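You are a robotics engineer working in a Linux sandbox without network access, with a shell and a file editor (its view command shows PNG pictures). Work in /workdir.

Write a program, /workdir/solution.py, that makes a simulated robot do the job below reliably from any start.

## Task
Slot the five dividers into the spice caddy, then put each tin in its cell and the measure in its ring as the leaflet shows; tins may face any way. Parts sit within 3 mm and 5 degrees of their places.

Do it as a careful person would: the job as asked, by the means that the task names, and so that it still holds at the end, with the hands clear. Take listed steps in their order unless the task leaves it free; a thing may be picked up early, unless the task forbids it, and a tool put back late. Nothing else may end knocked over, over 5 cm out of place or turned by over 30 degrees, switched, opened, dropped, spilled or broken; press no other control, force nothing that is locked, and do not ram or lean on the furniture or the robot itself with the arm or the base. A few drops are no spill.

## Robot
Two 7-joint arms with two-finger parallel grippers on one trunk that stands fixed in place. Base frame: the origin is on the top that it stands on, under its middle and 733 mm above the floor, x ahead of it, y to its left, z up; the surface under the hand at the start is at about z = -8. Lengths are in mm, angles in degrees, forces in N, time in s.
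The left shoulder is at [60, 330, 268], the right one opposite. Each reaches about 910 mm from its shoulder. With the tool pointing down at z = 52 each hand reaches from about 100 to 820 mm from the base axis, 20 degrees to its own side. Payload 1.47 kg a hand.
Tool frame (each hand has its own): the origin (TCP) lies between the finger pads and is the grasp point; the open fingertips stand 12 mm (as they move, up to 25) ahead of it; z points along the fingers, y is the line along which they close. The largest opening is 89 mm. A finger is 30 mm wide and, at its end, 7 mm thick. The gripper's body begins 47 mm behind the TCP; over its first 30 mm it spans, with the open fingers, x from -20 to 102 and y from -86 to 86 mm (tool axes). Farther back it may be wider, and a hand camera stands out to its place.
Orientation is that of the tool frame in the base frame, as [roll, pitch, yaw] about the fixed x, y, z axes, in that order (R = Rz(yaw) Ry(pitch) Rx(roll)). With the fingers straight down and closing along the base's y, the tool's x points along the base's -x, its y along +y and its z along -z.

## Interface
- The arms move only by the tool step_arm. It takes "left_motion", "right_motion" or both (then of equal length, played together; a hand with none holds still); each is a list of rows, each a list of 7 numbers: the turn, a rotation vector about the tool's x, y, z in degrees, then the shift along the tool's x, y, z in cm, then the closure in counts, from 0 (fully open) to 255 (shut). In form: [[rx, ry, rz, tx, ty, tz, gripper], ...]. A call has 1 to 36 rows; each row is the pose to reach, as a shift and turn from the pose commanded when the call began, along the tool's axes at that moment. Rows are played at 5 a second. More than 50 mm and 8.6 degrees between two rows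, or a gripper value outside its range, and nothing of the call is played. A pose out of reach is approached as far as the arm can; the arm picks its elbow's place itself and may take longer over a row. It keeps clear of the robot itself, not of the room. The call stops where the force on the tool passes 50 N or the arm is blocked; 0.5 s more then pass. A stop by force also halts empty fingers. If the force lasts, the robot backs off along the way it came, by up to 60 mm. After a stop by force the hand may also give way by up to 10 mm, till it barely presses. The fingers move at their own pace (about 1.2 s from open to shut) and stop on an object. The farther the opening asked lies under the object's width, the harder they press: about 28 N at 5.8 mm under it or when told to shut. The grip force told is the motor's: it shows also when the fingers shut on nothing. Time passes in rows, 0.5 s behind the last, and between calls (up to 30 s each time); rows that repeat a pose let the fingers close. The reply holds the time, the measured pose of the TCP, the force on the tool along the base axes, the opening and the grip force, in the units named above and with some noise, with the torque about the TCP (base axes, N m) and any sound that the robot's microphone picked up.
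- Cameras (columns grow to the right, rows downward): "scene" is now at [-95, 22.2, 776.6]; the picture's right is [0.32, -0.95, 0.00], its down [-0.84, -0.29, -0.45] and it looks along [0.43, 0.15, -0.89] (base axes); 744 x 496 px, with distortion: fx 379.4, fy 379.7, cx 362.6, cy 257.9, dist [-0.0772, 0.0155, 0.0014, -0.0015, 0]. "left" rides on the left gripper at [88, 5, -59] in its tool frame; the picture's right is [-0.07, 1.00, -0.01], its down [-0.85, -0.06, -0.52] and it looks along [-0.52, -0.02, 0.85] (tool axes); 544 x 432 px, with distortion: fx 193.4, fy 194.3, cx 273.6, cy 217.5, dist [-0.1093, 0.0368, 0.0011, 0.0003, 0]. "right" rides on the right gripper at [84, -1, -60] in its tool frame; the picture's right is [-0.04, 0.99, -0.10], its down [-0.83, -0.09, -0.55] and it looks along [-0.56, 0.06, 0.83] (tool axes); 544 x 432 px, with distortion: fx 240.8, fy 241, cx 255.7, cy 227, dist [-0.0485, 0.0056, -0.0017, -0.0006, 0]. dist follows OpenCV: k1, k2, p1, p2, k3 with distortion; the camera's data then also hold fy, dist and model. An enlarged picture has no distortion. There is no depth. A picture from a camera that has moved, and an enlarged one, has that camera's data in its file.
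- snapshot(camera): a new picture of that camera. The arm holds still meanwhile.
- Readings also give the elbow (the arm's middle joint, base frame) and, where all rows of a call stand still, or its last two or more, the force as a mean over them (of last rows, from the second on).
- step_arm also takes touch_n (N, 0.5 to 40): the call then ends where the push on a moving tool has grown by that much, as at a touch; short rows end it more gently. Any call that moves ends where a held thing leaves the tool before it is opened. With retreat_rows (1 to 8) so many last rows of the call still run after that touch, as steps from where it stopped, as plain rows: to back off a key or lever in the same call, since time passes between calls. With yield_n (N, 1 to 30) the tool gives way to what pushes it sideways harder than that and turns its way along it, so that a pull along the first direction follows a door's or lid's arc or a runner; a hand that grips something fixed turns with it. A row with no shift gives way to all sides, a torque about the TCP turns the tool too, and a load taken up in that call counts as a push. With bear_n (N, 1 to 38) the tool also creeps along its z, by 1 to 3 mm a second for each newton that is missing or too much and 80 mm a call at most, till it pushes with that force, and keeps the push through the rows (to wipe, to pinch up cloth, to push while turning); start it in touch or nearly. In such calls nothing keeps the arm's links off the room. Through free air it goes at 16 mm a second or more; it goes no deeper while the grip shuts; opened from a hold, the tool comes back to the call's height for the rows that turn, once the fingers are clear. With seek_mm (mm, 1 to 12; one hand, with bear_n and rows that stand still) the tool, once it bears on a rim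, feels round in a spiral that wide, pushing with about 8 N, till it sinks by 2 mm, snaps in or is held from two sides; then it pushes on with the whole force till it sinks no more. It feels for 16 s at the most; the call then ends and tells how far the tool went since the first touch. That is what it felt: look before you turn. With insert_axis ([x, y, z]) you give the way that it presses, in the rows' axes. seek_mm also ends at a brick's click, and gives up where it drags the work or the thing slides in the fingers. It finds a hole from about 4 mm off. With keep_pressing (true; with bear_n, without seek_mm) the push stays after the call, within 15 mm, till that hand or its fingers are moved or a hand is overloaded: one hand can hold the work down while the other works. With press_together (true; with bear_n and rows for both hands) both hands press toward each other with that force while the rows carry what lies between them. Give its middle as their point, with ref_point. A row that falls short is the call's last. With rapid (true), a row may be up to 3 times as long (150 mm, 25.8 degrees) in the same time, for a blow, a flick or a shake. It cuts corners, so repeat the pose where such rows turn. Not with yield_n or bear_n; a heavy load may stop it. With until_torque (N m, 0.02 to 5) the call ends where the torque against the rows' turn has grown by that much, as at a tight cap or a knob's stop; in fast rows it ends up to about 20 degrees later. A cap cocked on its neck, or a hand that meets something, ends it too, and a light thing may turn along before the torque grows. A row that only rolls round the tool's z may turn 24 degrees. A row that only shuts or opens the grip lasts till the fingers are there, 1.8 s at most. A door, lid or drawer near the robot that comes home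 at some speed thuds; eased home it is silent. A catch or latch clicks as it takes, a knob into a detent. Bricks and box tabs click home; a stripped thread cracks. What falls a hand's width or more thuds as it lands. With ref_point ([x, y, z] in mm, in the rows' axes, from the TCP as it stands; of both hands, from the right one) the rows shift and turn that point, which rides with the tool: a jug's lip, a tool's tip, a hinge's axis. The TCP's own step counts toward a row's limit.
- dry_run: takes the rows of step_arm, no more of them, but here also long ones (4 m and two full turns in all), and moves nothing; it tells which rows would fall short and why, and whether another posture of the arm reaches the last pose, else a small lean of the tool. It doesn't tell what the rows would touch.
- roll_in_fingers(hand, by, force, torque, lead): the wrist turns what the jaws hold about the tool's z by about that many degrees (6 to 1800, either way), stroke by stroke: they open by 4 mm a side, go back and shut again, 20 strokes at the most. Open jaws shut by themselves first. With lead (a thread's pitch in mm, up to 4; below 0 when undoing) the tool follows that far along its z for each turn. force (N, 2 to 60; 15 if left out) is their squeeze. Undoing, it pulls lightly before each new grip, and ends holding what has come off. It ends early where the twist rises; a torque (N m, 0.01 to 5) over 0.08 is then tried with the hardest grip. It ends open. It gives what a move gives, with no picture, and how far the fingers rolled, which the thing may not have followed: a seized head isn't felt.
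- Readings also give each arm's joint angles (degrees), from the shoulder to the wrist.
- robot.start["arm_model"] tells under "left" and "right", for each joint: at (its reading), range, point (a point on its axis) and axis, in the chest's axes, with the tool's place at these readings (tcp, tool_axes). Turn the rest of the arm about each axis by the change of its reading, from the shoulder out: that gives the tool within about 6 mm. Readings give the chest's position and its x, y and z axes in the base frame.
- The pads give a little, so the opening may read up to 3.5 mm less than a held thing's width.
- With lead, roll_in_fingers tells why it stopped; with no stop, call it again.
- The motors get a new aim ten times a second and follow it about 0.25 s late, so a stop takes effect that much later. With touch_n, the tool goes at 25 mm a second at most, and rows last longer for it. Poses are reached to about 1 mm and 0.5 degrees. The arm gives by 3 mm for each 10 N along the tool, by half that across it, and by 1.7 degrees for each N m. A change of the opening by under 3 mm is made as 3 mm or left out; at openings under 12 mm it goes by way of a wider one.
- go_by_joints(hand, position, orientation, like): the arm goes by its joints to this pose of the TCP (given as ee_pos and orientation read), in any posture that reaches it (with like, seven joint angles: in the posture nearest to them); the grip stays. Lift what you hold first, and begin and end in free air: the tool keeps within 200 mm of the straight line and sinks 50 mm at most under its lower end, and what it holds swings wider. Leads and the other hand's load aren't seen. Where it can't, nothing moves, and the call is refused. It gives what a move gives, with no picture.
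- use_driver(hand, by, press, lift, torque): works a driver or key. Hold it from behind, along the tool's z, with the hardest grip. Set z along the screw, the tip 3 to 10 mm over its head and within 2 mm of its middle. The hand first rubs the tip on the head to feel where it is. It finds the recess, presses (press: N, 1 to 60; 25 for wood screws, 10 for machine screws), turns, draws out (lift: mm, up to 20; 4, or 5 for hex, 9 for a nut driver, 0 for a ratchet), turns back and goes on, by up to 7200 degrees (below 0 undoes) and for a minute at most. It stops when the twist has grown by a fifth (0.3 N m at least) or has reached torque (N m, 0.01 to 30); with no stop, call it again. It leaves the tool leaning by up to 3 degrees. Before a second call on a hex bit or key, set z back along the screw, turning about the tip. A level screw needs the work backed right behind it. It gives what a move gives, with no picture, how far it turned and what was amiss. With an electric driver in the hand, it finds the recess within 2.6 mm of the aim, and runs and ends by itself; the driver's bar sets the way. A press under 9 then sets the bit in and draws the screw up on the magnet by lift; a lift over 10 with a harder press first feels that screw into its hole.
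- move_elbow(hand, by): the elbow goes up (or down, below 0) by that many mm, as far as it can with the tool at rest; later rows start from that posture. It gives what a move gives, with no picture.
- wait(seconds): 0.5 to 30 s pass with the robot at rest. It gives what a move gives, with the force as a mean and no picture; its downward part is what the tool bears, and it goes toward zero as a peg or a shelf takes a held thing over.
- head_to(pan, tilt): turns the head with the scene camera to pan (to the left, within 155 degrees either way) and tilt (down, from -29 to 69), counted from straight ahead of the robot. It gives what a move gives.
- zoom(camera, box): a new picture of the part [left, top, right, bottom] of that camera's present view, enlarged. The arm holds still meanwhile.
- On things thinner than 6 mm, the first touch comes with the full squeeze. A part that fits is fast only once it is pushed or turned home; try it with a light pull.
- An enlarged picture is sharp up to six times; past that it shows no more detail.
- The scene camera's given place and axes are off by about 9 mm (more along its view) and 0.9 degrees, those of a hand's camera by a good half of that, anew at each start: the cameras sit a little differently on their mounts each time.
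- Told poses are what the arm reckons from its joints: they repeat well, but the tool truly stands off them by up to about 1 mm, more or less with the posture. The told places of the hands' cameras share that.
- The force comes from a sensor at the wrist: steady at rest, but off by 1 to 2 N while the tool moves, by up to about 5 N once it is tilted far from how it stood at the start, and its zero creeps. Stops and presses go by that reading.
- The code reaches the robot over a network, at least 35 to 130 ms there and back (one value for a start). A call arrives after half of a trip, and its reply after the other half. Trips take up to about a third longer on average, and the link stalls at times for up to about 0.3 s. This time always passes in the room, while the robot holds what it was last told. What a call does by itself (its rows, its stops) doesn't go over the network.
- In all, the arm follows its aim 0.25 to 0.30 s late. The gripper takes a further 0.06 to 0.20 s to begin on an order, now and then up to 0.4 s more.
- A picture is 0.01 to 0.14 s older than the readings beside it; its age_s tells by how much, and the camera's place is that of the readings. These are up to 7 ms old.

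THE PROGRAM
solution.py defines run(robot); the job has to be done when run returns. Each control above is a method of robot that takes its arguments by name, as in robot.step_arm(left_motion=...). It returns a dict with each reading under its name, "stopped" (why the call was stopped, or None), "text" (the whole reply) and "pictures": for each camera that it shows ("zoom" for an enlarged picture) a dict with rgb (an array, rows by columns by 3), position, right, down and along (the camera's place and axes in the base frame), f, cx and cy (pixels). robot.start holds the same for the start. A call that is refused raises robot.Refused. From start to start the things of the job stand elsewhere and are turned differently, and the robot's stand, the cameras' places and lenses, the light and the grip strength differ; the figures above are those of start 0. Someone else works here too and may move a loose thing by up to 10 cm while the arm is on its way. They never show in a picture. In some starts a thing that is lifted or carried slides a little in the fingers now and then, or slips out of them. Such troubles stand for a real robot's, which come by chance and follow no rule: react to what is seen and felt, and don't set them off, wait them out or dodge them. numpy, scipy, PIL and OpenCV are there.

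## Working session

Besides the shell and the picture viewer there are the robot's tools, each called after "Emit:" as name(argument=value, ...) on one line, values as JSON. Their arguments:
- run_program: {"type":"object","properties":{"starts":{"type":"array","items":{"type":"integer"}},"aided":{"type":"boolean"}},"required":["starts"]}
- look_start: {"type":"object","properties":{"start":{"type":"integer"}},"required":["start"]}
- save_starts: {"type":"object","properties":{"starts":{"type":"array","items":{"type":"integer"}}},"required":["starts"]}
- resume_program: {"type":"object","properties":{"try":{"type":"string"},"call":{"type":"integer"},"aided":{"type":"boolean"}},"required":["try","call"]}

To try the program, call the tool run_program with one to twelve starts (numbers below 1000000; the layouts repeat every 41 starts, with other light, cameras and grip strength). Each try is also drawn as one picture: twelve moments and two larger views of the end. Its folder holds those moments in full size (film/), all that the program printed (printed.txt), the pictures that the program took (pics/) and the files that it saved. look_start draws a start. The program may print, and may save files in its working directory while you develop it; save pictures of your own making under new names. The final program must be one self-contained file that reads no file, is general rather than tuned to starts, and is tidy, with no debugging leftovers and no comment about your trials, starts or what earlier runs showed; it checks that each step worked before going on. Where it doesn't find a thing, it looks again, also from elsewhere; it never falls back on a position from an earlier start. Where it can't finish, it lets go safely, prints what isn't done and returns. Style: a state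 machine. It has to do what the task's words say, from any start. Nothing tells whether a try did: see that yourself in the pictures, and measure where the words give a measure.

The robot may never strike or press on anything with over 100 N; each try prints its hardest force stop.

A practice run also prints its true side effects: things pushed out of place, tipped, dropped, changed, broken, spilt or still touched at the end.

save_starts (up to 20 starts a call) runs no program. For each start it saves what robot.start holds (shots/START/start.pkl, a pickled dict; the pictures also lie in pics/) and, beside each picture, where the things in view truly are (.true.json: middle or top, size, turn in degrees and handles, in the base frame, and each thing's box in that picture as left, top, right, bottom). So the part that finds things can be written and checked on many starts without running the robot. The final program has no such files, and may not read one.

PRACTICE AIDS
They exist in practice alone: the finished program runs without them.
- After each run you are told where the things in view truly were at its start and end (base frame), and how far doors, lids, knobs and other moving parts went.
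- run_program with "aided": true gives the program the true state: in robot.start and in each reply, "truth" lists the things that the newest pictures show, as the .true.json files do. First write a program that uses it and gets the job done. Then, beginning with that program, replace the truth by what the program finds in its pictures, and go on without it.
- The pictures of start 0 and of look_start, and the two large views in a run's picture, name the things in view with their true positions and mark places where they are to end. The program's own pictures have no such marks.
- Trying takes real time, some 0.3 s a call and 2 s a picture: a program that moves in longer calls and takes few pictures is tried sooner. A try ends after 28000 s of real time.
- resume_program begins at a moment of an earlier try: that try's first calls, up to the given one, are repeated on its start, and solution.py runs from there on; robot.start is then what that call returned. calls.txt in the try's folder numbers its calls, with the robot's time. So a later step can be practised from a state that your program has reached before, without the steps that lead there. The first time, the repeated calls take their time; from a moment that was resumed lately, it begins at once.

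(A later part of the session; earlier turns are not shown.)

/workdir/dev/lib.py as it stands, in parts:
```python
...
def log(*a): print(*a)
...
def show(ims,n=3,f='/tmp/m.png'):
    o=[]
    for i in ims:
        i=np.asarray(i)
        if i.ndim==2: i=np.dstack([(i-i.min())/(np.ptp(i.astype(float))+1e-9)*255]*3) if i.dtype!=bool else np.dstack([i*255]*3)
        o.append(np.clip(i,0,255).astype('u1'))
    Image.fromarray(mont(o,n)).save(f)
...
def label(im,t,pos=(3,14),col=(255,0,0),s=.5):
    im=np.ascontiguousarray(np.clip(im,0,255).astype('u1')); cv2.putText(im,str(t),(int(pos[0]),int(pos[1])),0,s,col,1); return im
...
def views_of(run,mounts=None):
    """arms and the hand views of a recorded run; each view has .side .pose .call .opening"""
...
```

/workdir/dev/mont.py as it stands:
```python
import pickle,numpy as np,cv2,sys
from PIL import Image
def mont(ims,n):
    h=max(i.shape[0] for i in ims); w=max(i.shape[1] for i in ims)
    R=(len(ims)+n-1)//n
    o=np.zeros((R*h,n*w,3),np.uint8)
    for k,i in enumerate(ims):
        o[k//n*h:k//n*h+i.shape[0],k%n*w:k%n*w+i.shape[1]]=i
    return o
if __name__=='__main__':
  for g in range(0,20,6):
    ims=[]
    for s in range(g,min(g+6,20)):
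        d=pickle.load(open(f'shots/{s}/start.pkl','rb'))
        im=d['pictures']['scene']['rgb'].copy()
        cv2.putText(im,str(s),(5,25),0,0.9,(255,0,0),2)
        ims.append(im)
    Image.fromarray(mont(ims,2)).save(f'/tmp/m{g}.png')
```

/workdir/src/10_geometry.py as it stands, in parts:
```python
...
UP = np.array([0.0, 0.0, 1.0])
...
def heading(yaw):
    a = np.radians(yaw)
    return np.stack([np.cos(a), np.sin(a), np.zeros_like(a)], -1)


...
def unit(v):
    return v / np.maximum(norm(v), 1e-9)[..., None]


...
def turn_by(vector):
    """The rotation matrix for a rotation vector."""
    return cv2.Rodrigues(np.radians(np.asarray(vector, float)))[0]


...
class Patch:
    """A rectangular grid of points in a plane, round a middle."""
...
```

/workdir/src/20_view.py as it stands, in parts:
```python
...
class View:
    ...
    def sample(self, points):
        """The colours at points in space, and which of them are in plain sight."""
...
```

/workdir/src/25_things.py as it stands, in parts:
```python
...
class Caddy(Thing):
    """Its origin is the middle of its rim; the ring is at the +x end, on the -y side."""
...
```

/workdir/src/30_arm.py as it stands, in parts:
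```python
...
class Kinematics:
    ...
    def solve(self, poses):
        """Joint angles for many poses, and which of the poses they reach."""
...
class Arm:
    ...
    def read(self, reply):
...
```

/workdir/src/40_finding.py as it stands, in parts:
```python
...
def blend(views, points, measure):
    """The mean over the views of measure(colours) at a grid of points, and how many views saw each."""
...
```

```bash
cd /workdir && cut -c1-200 runs/009_start{10,13,28}/log.txt
```

```text
[0 0s] stand_ready
[4 12s] find_work
[17 26s] caddy [ 582.39  -55.2  -140.89] 77.36 0.96 0.32
[17 26s] leaflet (0.8210851550102234, 82, 210)
[17 26s] calibrate
[27 41s] calibrated right 5 [ 580.41  -55.8  -147.17] 77.38 93.29 0.75 [-5.28 -4.66 -8.41  0.19  0.22  0.17]
[27 41s] ring 112.44
[27 41s] ring 18.86
[38 57s] calibrated left 5 [ 579.33  -54.59 -143.27] 76.74 92.96 0.86 [ 2.43  3.84 -4.03 -0.22 -0.18  0.9 ]
[38 57s] ring 92.96
[38 57s] ring 19.47
[38 57s] read_leaflet
[42 60s] side 1 left [627.32 177.35 185.52] [578.  171.1  88.5  15.2  25.1  -0. ] [ 18.4  16.4  -0.5 127.7 -43.2  19.5  72.1]
[44 62s] side 1 left [544.77 370.04 185.72] [499.8 347.8  88.5  35.1  25.    0.1] [ -0.9   1.3  -1.7 147.2 -53.2  16.5  82.1]
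[46 64s] side 1 left [783.57 337.7  185.88] [711.5 302.4 111.9  31.1   4.8   0.1] [ 2.8 39.1  0.6 81.8 -3.9 55.2 36.4]
[49 66s] close {'name': 'oregano tin', 'centre': [554.0, 363.0, -156.0], 'size': [41.0, 41.0, 52.0], 'yaw': -16.0, 'tilt': 89, 'foot_top_z': [-185.0, -127.0]}
[52 68s] close {'name': 'cayenne tin', 'centre': [704.0, 346.0, -150.0], 'size': [41.0, 41.0, 52.0], 'yaw': 93.0, 'tilt': 0, 'foot_top_z': [-176.0, -124.0]}
[55 69s] close {'name': 'fennel tin', 'centre': [619.0, 284.0, -150.0], 'size': [41.0, 41.0, 52.0], 'yaw': 47.0, 'tilt': 0, 'foot_top_z': [-176.0, -124.0]}
[58 74s] side -1 right [ 571.87 -291.52  189.67] [ 515.7 -268.3   89.1  -26.3   25.1   -0. ] [ -0.1   4.4   8.  143.2 -52.7  18.2  82.6]
[60 76s] side -1 right [ 441.14 -457.43  189.66] [ 398.3 -414.6   89.1  -48.9   25.    -0.1] [-14.6 -15.3   0.7 164.3 -54.8  17.2  86.1]
[62 79s] side -1 right [ 677.78 -492.61  187.23] [ 610.6 -430.9  113.3  -44.9    5.     0.2] [ -9.6  21.7   0.  109.4  -3.9  44.8  38. ]
[65 81s] close {'name': 'long caddy divider', 'centre': [469.0, -449.0, -163.0], 'size': [232.0, 6.0, 26.0], 'yaw': 165.0, 'tilt': 0, 'foot_top_z': [-177.0, -150.0]}
[68 82s] close {'name': 'short caddy divider', 'centre': [491.0, -368.0, -163.0], 'size': [176.0, 6.0, 26.0], 'yaw': 165.0, 'tilt': 0, 'foot_top_z': [-177.0, -150.0]}
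[71 84s] close {'name': 'short caddy divider', 'centre': [513.0, -287.0, -163.0], 'size': [176.0, 6.0, 26.0], 'yaw': 165.0, 'tilt': 0, 'foot_top_z': [-177.0, -150.0]}
[71 84s] real 123.68 cpu 4.62
[0 0s] stand_ready
[4 10s] find_work
[17 24s] caddy [295.44 116.47  30.35] 8.98 0.97 0.58
[17 24s] leaflet (0.8045698404312134, 274, 190)
[17 24s] calibrate
[29 41s] calibrated right 6 [293.95 114.84  30.05] 8.96 97.27 0.94 [-1.61  0.73 -1.18 -0.19  0.3   0.12]
[29 41s] ring 11.56
[29 41s] ring 96.63
[40 56s] calibrated left 5 [292.97 115.34  31.31] -170.96 97.0 0.81 [-4.36  2.57 -7.    0.18  0.    0.27]
[40 56s] ring 64.29
[40 56s] ring 18.42
[40 56s] read_leaflet
[44 62s] side -1 left [257.95 354.66 474.24] [248.  438.9 395.6 -82.7   5.1   0.3] [ -36.2  -46.     0.3  126.1    4.9  102.1 -117.8]
[46 66s] side -1 left [355.62 541.37 383.63] [285.7 493.7 305.2  35.1   5.   -0. ] [-35.6 -44.6  -0.3 142.3  -0.1  77.3  -0.7]
[48 69s] side -1 left [117.24 534.06 473.51] [ 66.4 550.  371.2 -16.2  24.8   0.1] [-105.7  -40.2   -4.   128.7   18.4  105.3 -121.9]
[51 72s] close {'name': 'long caddy divider', 'centre': [302.0, 549.0, 11.0], 'size': [242.0, 6.0, 27.0], 'yaw': 179.0, 'tilt': 0, 'foot_top_z': [-2.0, 25.0]}
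[54 73s] close {'name': 'short caddy divider', 'centre': [301.0, 462.0, 11.0], 'size': [183.0, 6.0, 27.0], 'yaw': 179.0, 'tilt': 0, 'foot_top_z': [-2.0, 25.0]}
[57 74s] close {'name': 'short caddy divider', 'centre': [292.0, 392.0, 11.0], 'size': [183.0, 6.0, 27.0], 'yaw': -175.0, 'tilt': 0, 'foot_top_z': [-2.0, 25.0]}
[60 80s] side 1 right [ 269.04 -123.77  377.33] [ 213.  -112.2  282.9  -15.8   24.9   -0.2] [ 77.1 -46.   -0.3 148.5 -25.6  80.1  97.7]
[62 82s] side 1 right [ 386.33 -300.94  377.88] [ 333.5 -232.8  308.7  -55.1    4.8    0. ] [ 22.6 -38.4   0.5 137.3  -4.4  80.1  78.8]
[62 82s] side 1 right None [ 333.5 -232.8  308.7  -55.1    4.8    0. ] [ 22.6 -38.4   0.5 137.3  -4.4  80.1  78.8]
[65 84s] close {'name': 'cinnamon tin', 'centre': [430.0, -143.0, 25.0], 'size': [43.0, 43.0, 54.0], 'yaw': -141.0, 'tilt': 0, 'foot_top_z': [-2.0, 52.0]}
[68 86s] close {'name': 'garlic tin', 'centre': [299.0, -153.0, 25.0], 'size': [43.0, 43.0, 54.0], 'yaw': 59.0, 'tilt': 0, 'foot_top_z': [-2.0, 52.0]}
[68 86s] real 114.5 cpu 4.7
[0 0s] stand_ready
[4 11s] find_work
[17 26s] caddy [ 564.     44.86 -133.31] 159.47 1.0 0.38
[17 26s] leaflet (0.8209845423698425, 82, 160)
[17 26s] calibrate
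[29 44s] calibrated right 6 [ 566.28   43.95 -137.44] 159.44 100.67 0.85 [-2.34  3.36 -8.08 -0.57  0.77 -0.45]
[29 44s] ring 4.69
[29 44s] ring 96.7
[42 63s] calibrated left 6 [ 565.53   45.22 -136.83] -20.35 100.61 0.81 [-1.55 -1.97  0.46  0.01 -0.02 -0.18]
[42 63s] ring 82.6
[42 63s] ring 7.95
[42 63s] read_leaflet
[46 68s] side 1 left [667.83 273.74 202.86] [615.1 276.2 112.9  -5.3  24.9  -0.2] [  5.3  14.3   0.2 130.3   0.   10.5   0.2]
[48 72s] side 1 left [584.81 466.82 204.09] [565.6 470.1 101.3 -15.6  44.9   0.1] [ -20.1   11.9    1.4  133.   100.2   23.5 -127. ]
[50 76s] side 1 left [820.65 435.76 203.62] [758.4 385.2 137.1  37.6   5.3  -0. ] [-3.4 49.6 -0.3 59.8 -2.9 66.2 35.1]
[53 78s] close {'name': 'cayenne tin', 'centre': [732.0, 450.0, -139.0], 'size': [45.0, 45.0, 56.0], 'yaw': 1.0, 'tilt': 14, 'foot_top_z': [-172.0, -106.0]}
[56 80s] close {'name': 'cinnamon tin', 'centre': [489.0, 277.0, -143.0], 'size': [45.0, 45.0, 56.0], 'yaw': 75.0, 'tilt': 0, 'foot_top_z': [-171.0, -115.0]}
[59 82s] close {'name': 'garlic tin', 'centre': [565.0, 370.0, -143.0], 'size': [45.0, 45.0, 56.0], 'yaw': -22.0, 'tilt': 0, 'foot_top_z': [-171.0, -115.0]}
[62 88s] side -1 right [ 599.82 -199.27  212.67] [ 549.2 -180.7  112.8  -16.6   24.9   -0.2] [ 16.9   8.7   1.7 133.5 -41.1  22.3  71.4]
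[64 90s] side -1 right [ 462.92 -362.95  211.93] [ 447.2 -358.7   99.8   -4.9   45.     0.1] [  3.    2.3  -6.5 174.6   1.  -41.9   0.4]
[66 94s] side -1 right [ 708.03 -395.6   213.44] [ 641.8 -343.   138.1  -36.     5.     0.1] [  0.8  23.5  -1.4 102.2  -3.   50.2  37.5]
[69 96s] close {'name': 'long caddy divider', 'centre': [492.0, -413.0, -157.0], 'size': [250.0, 6.0, 28.0], 'yaw': 172.0, 'tilt': 0, 'foot_top_z': [-171.0, -143.0]}
[72 97s] close {'name': 'short caddy divider', 'centre': [512.0, -325.0, -157.0], 'size': [190.0, 6.0, 28.0], 'yaw': -21.0, 'tilt': 0, 'foot_top_z': [-171.0, -143.0]}
[75 98s] close {'name': 'short caddy divider', 'centre': [555.0, -236.0, -157.0], 'size': [190.0, 6.0, 28.0], 'yaw': 164.0, 'tilt': 0, 'foot_top_z': [-171.0, -143.0]}
[75 98s] real 140.29 cpu 4.65
```

```bash
cd /workdir && cat > dev/v.py <<'E'
# python3 dev/v.py ncols scale run:call,call,... ...
exec(open('/workdir/dev/lib.py').read())
n=int(sys.argv[1]); sc=float(sys.argv[2]); ims=[]
for a in sys.argv[3:]:
    run,calls=a.split(':'); arms,L=views_of(run)
    for c in calls.split(','):
        lo,hi=(list(map(int,c.split('-')))*2)[:2]
        for l in L:
            if lo<=l.call<=hi:
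                v=l(); im=cv2.resize(v.rgb,None,fx=sc,fy=sc,interpolation=cv2.INTER_AREA if sc<1 else cv2.INTER_CUBIC); ims.append(label(im,f'{run[4:]} {l.call}'))
show(ims,n)
E
python3 dev/v.py 5 0.75 009_start10:40-52,58-65,71 009_start13:42-48,60,68 009_start28:53,66
```

```text
(no output)
```

View /tmp/m.png

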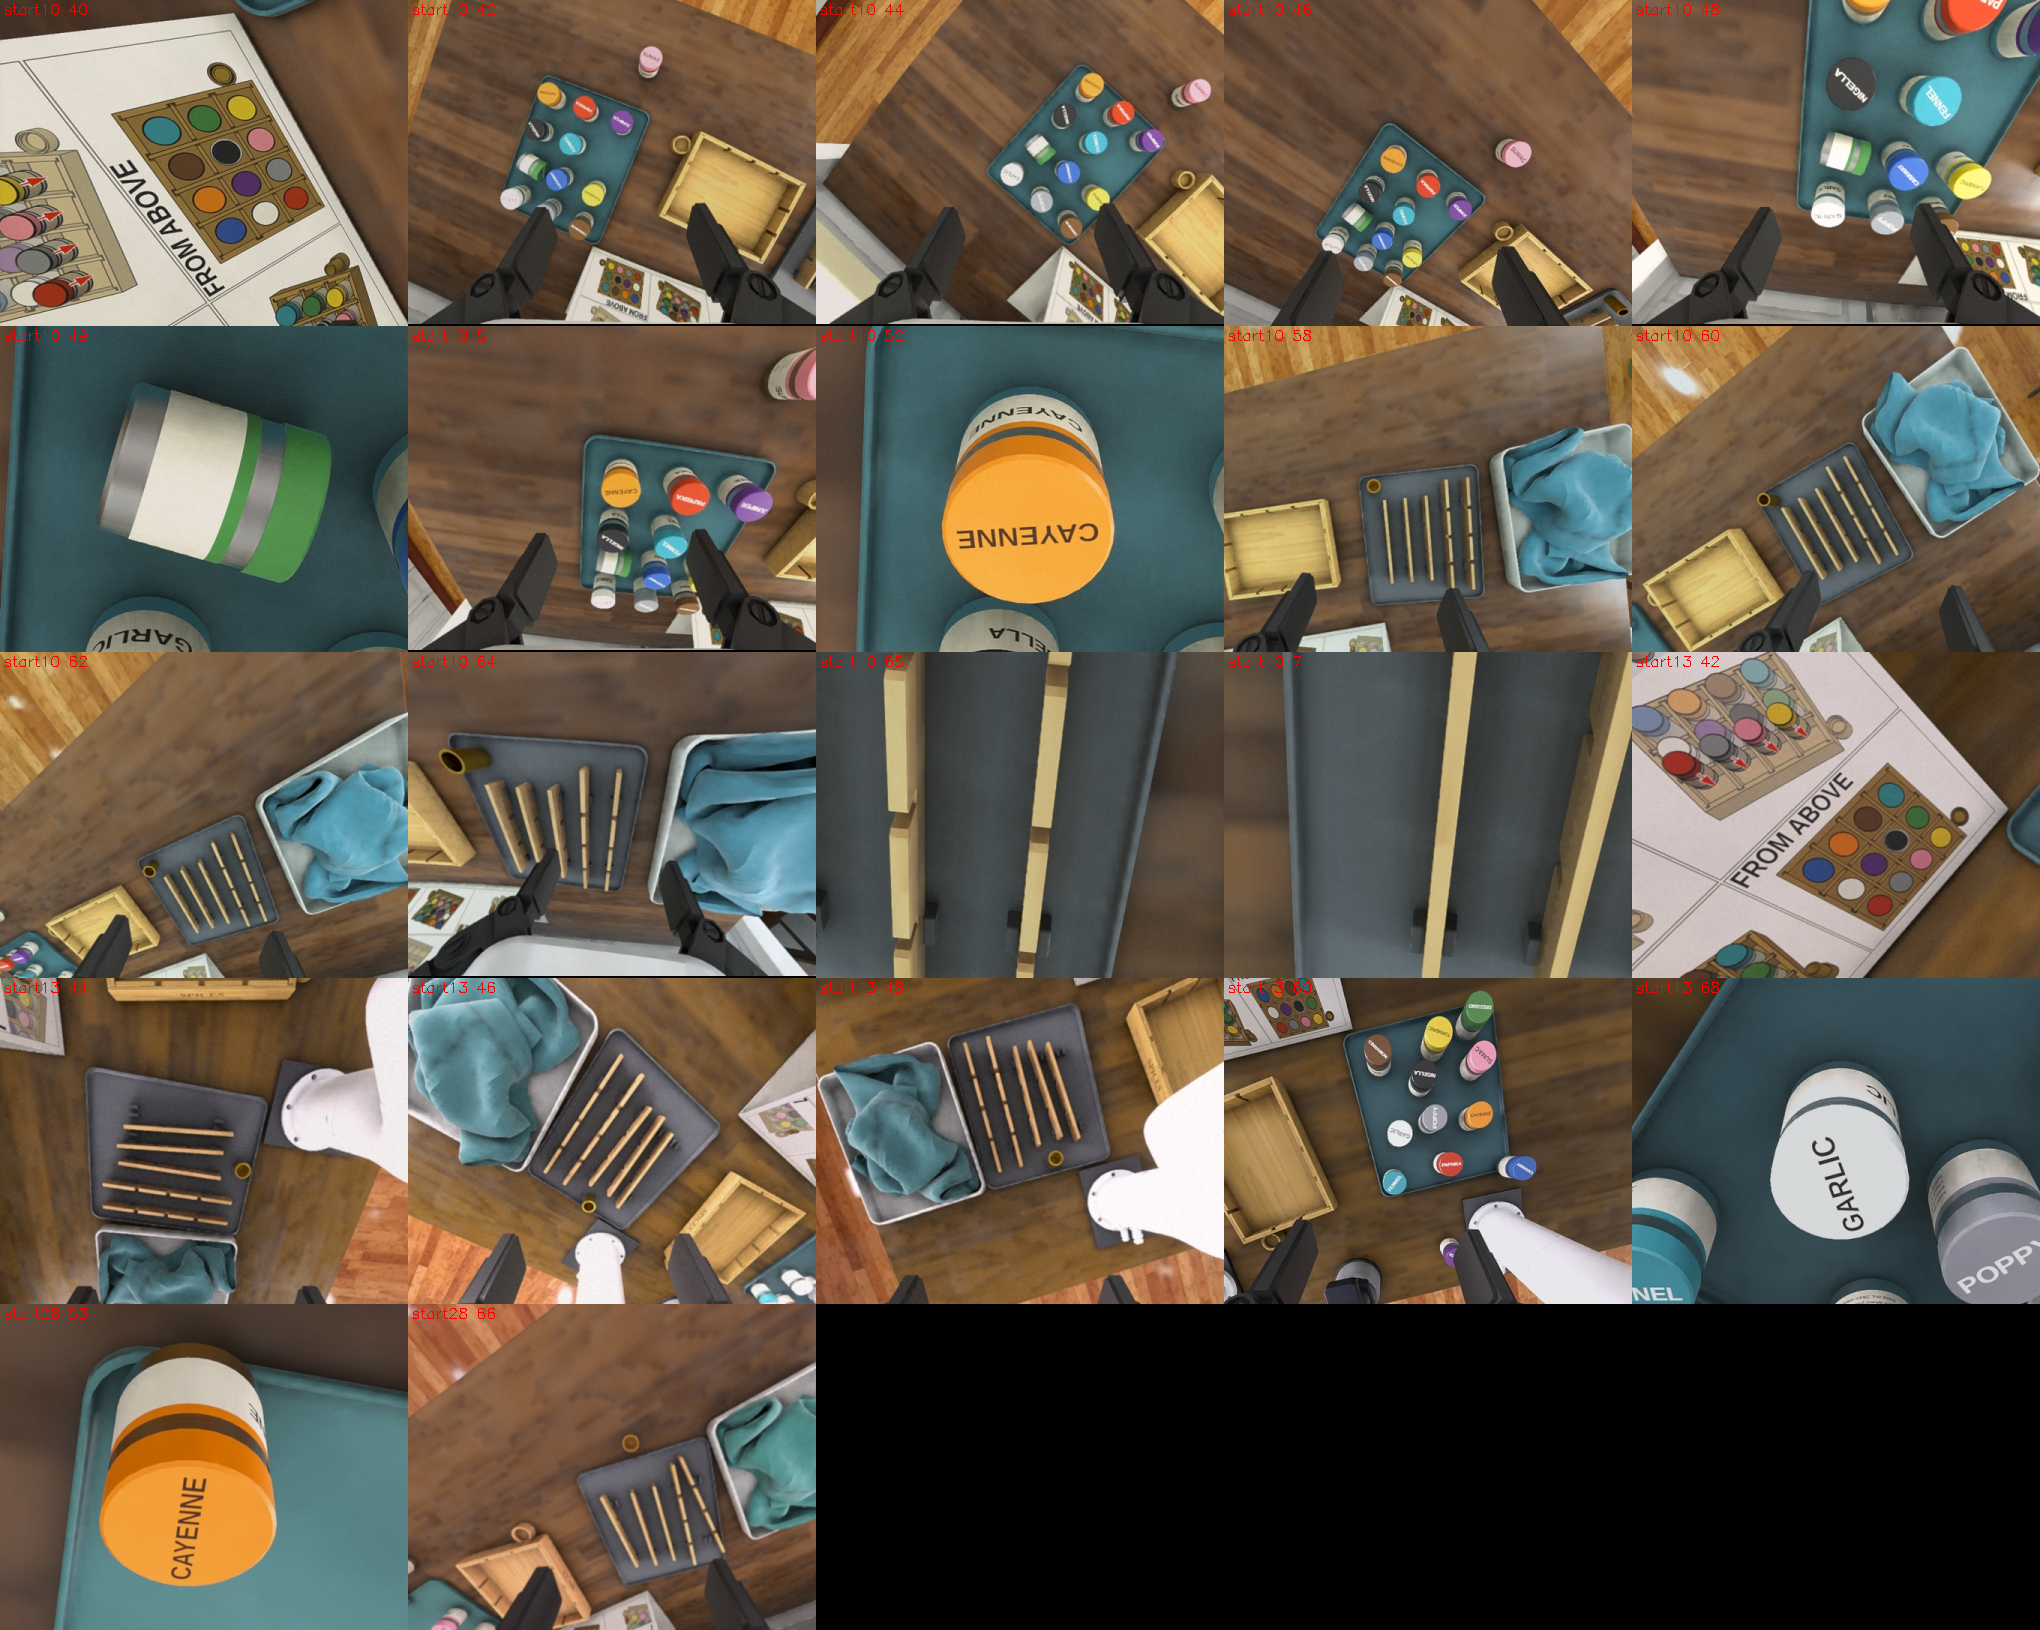

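```bash
cd /workdir && cat >> dev/lib.py <<'E'
import re
def calibrated(run):
    arms,L=views_of(run); cad={}
    for l in open(f'/workdir/runs/{run}/log.txt'):
        if '] calibrated' in l:
            side=l.split()[3]; n=[float(x) for x in re.findall(r'-?\d+\.?\d*',l.split(side)[1])]
            arms[side].mount=np.array(n[-6:]); cad[side]=Caddy(n[1:4],turn_by(UP*n[4]),n[5]/100)
    return arms,{l.call:l for l in L},cad
def grid(im,n):
    im=im.copy(); im[::n,::4]=(0,0,255); im[::4,::n]=(0,0,255); return im
def ray(v,px):
    K=np.array([[v.focal[0],0,v.centre[0]],[0,v.focal[1],v.centre[1]],[0,0,1]])
    u=cv2.undistortPoints(np.array([[px]],float),K,v.distortion)[0,0]; return unit(v.axes@np.r_[u,1])
def tri(*a):
    A=np.zeros((3,3));b=np.zeros(3)
    for v,px in a: d=ray(v,px); M=np.eye(3)-np.outer(d,d); A+=M; b+=M@v.place
    return np.linalg.solve(A,b)
E
cat > /tmp/a.py <<'E'
exec(open('/workdir/dev/lib.py').read())
arms,L,cad=calibrated('009_start10'); s=cad['left'].scale
a,b,c=L[58](),L[60](),L[64]()
m=tri((a,((1373.5-1224)/.75,(486-326)/.75)),(b,((1763-1632)/.75,(499-326)/.75)),(c,((451-408)/.75,(761-652)/.75))); print(m,(m[2]-cad['right'].place[2])/s+38)
ims=[]
for v in(a,c): ims.append(grid(v.sample(Patch(m,20,.1,(s,0,0),(0,-s,0)).points)[0],50))
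u=unit(np.cross(UP,c.place-m))
ims.append(grid(c.sample(Patch(m-30*s*UP,40,.2,u*s,-UP*s).points)[0],50))
v=L[49](); 
for yaw in (-106.,): ims.append(grid(v.sample(Patch([554,363,-156+1+20],40,.2,heading(yaw)*s,heading(yaw-90)*s).points)[0],50))
v=L[52](); ims.append(grid(v.sample(Patch([704,346,-124+.5],25,.125,(s,0,0),(0,-s,0)).points)[0],40))
v=L[65](); ims.append(grid(v.sample(Patch([469,-449,-152.5],20,.1,heading(165.)*s,heading(75.)*s).points)[0],50))
v=L[64](); ims.append(grid(v.sample(Patch([513,-287,-165],(100,20),.5,heading(165.)*s,-UP*s).points)[0],20))
for run,calls,mid in(('009_start10',(58,60,62,64),(450,-600)),('009_start13',(44,46,48),(300,680)),('009_start28',(62,64,66),(480,-560))):
  arms,L,cad=calibrated(run); V=[L[k]() for k in calls]; t=cad[V[0].side].place[2]-38*cad['left'].scale
  for h in(60,80,100):
    ims.append(label(blend(V,Patch([*mid,t+h],200,1).points,lambda c:c)[0],h))
show(ims,4)
E
python3 /tmp/a.py
```

```text
[ 629.8  -299.88 -140.31] 45.380339174790365
```

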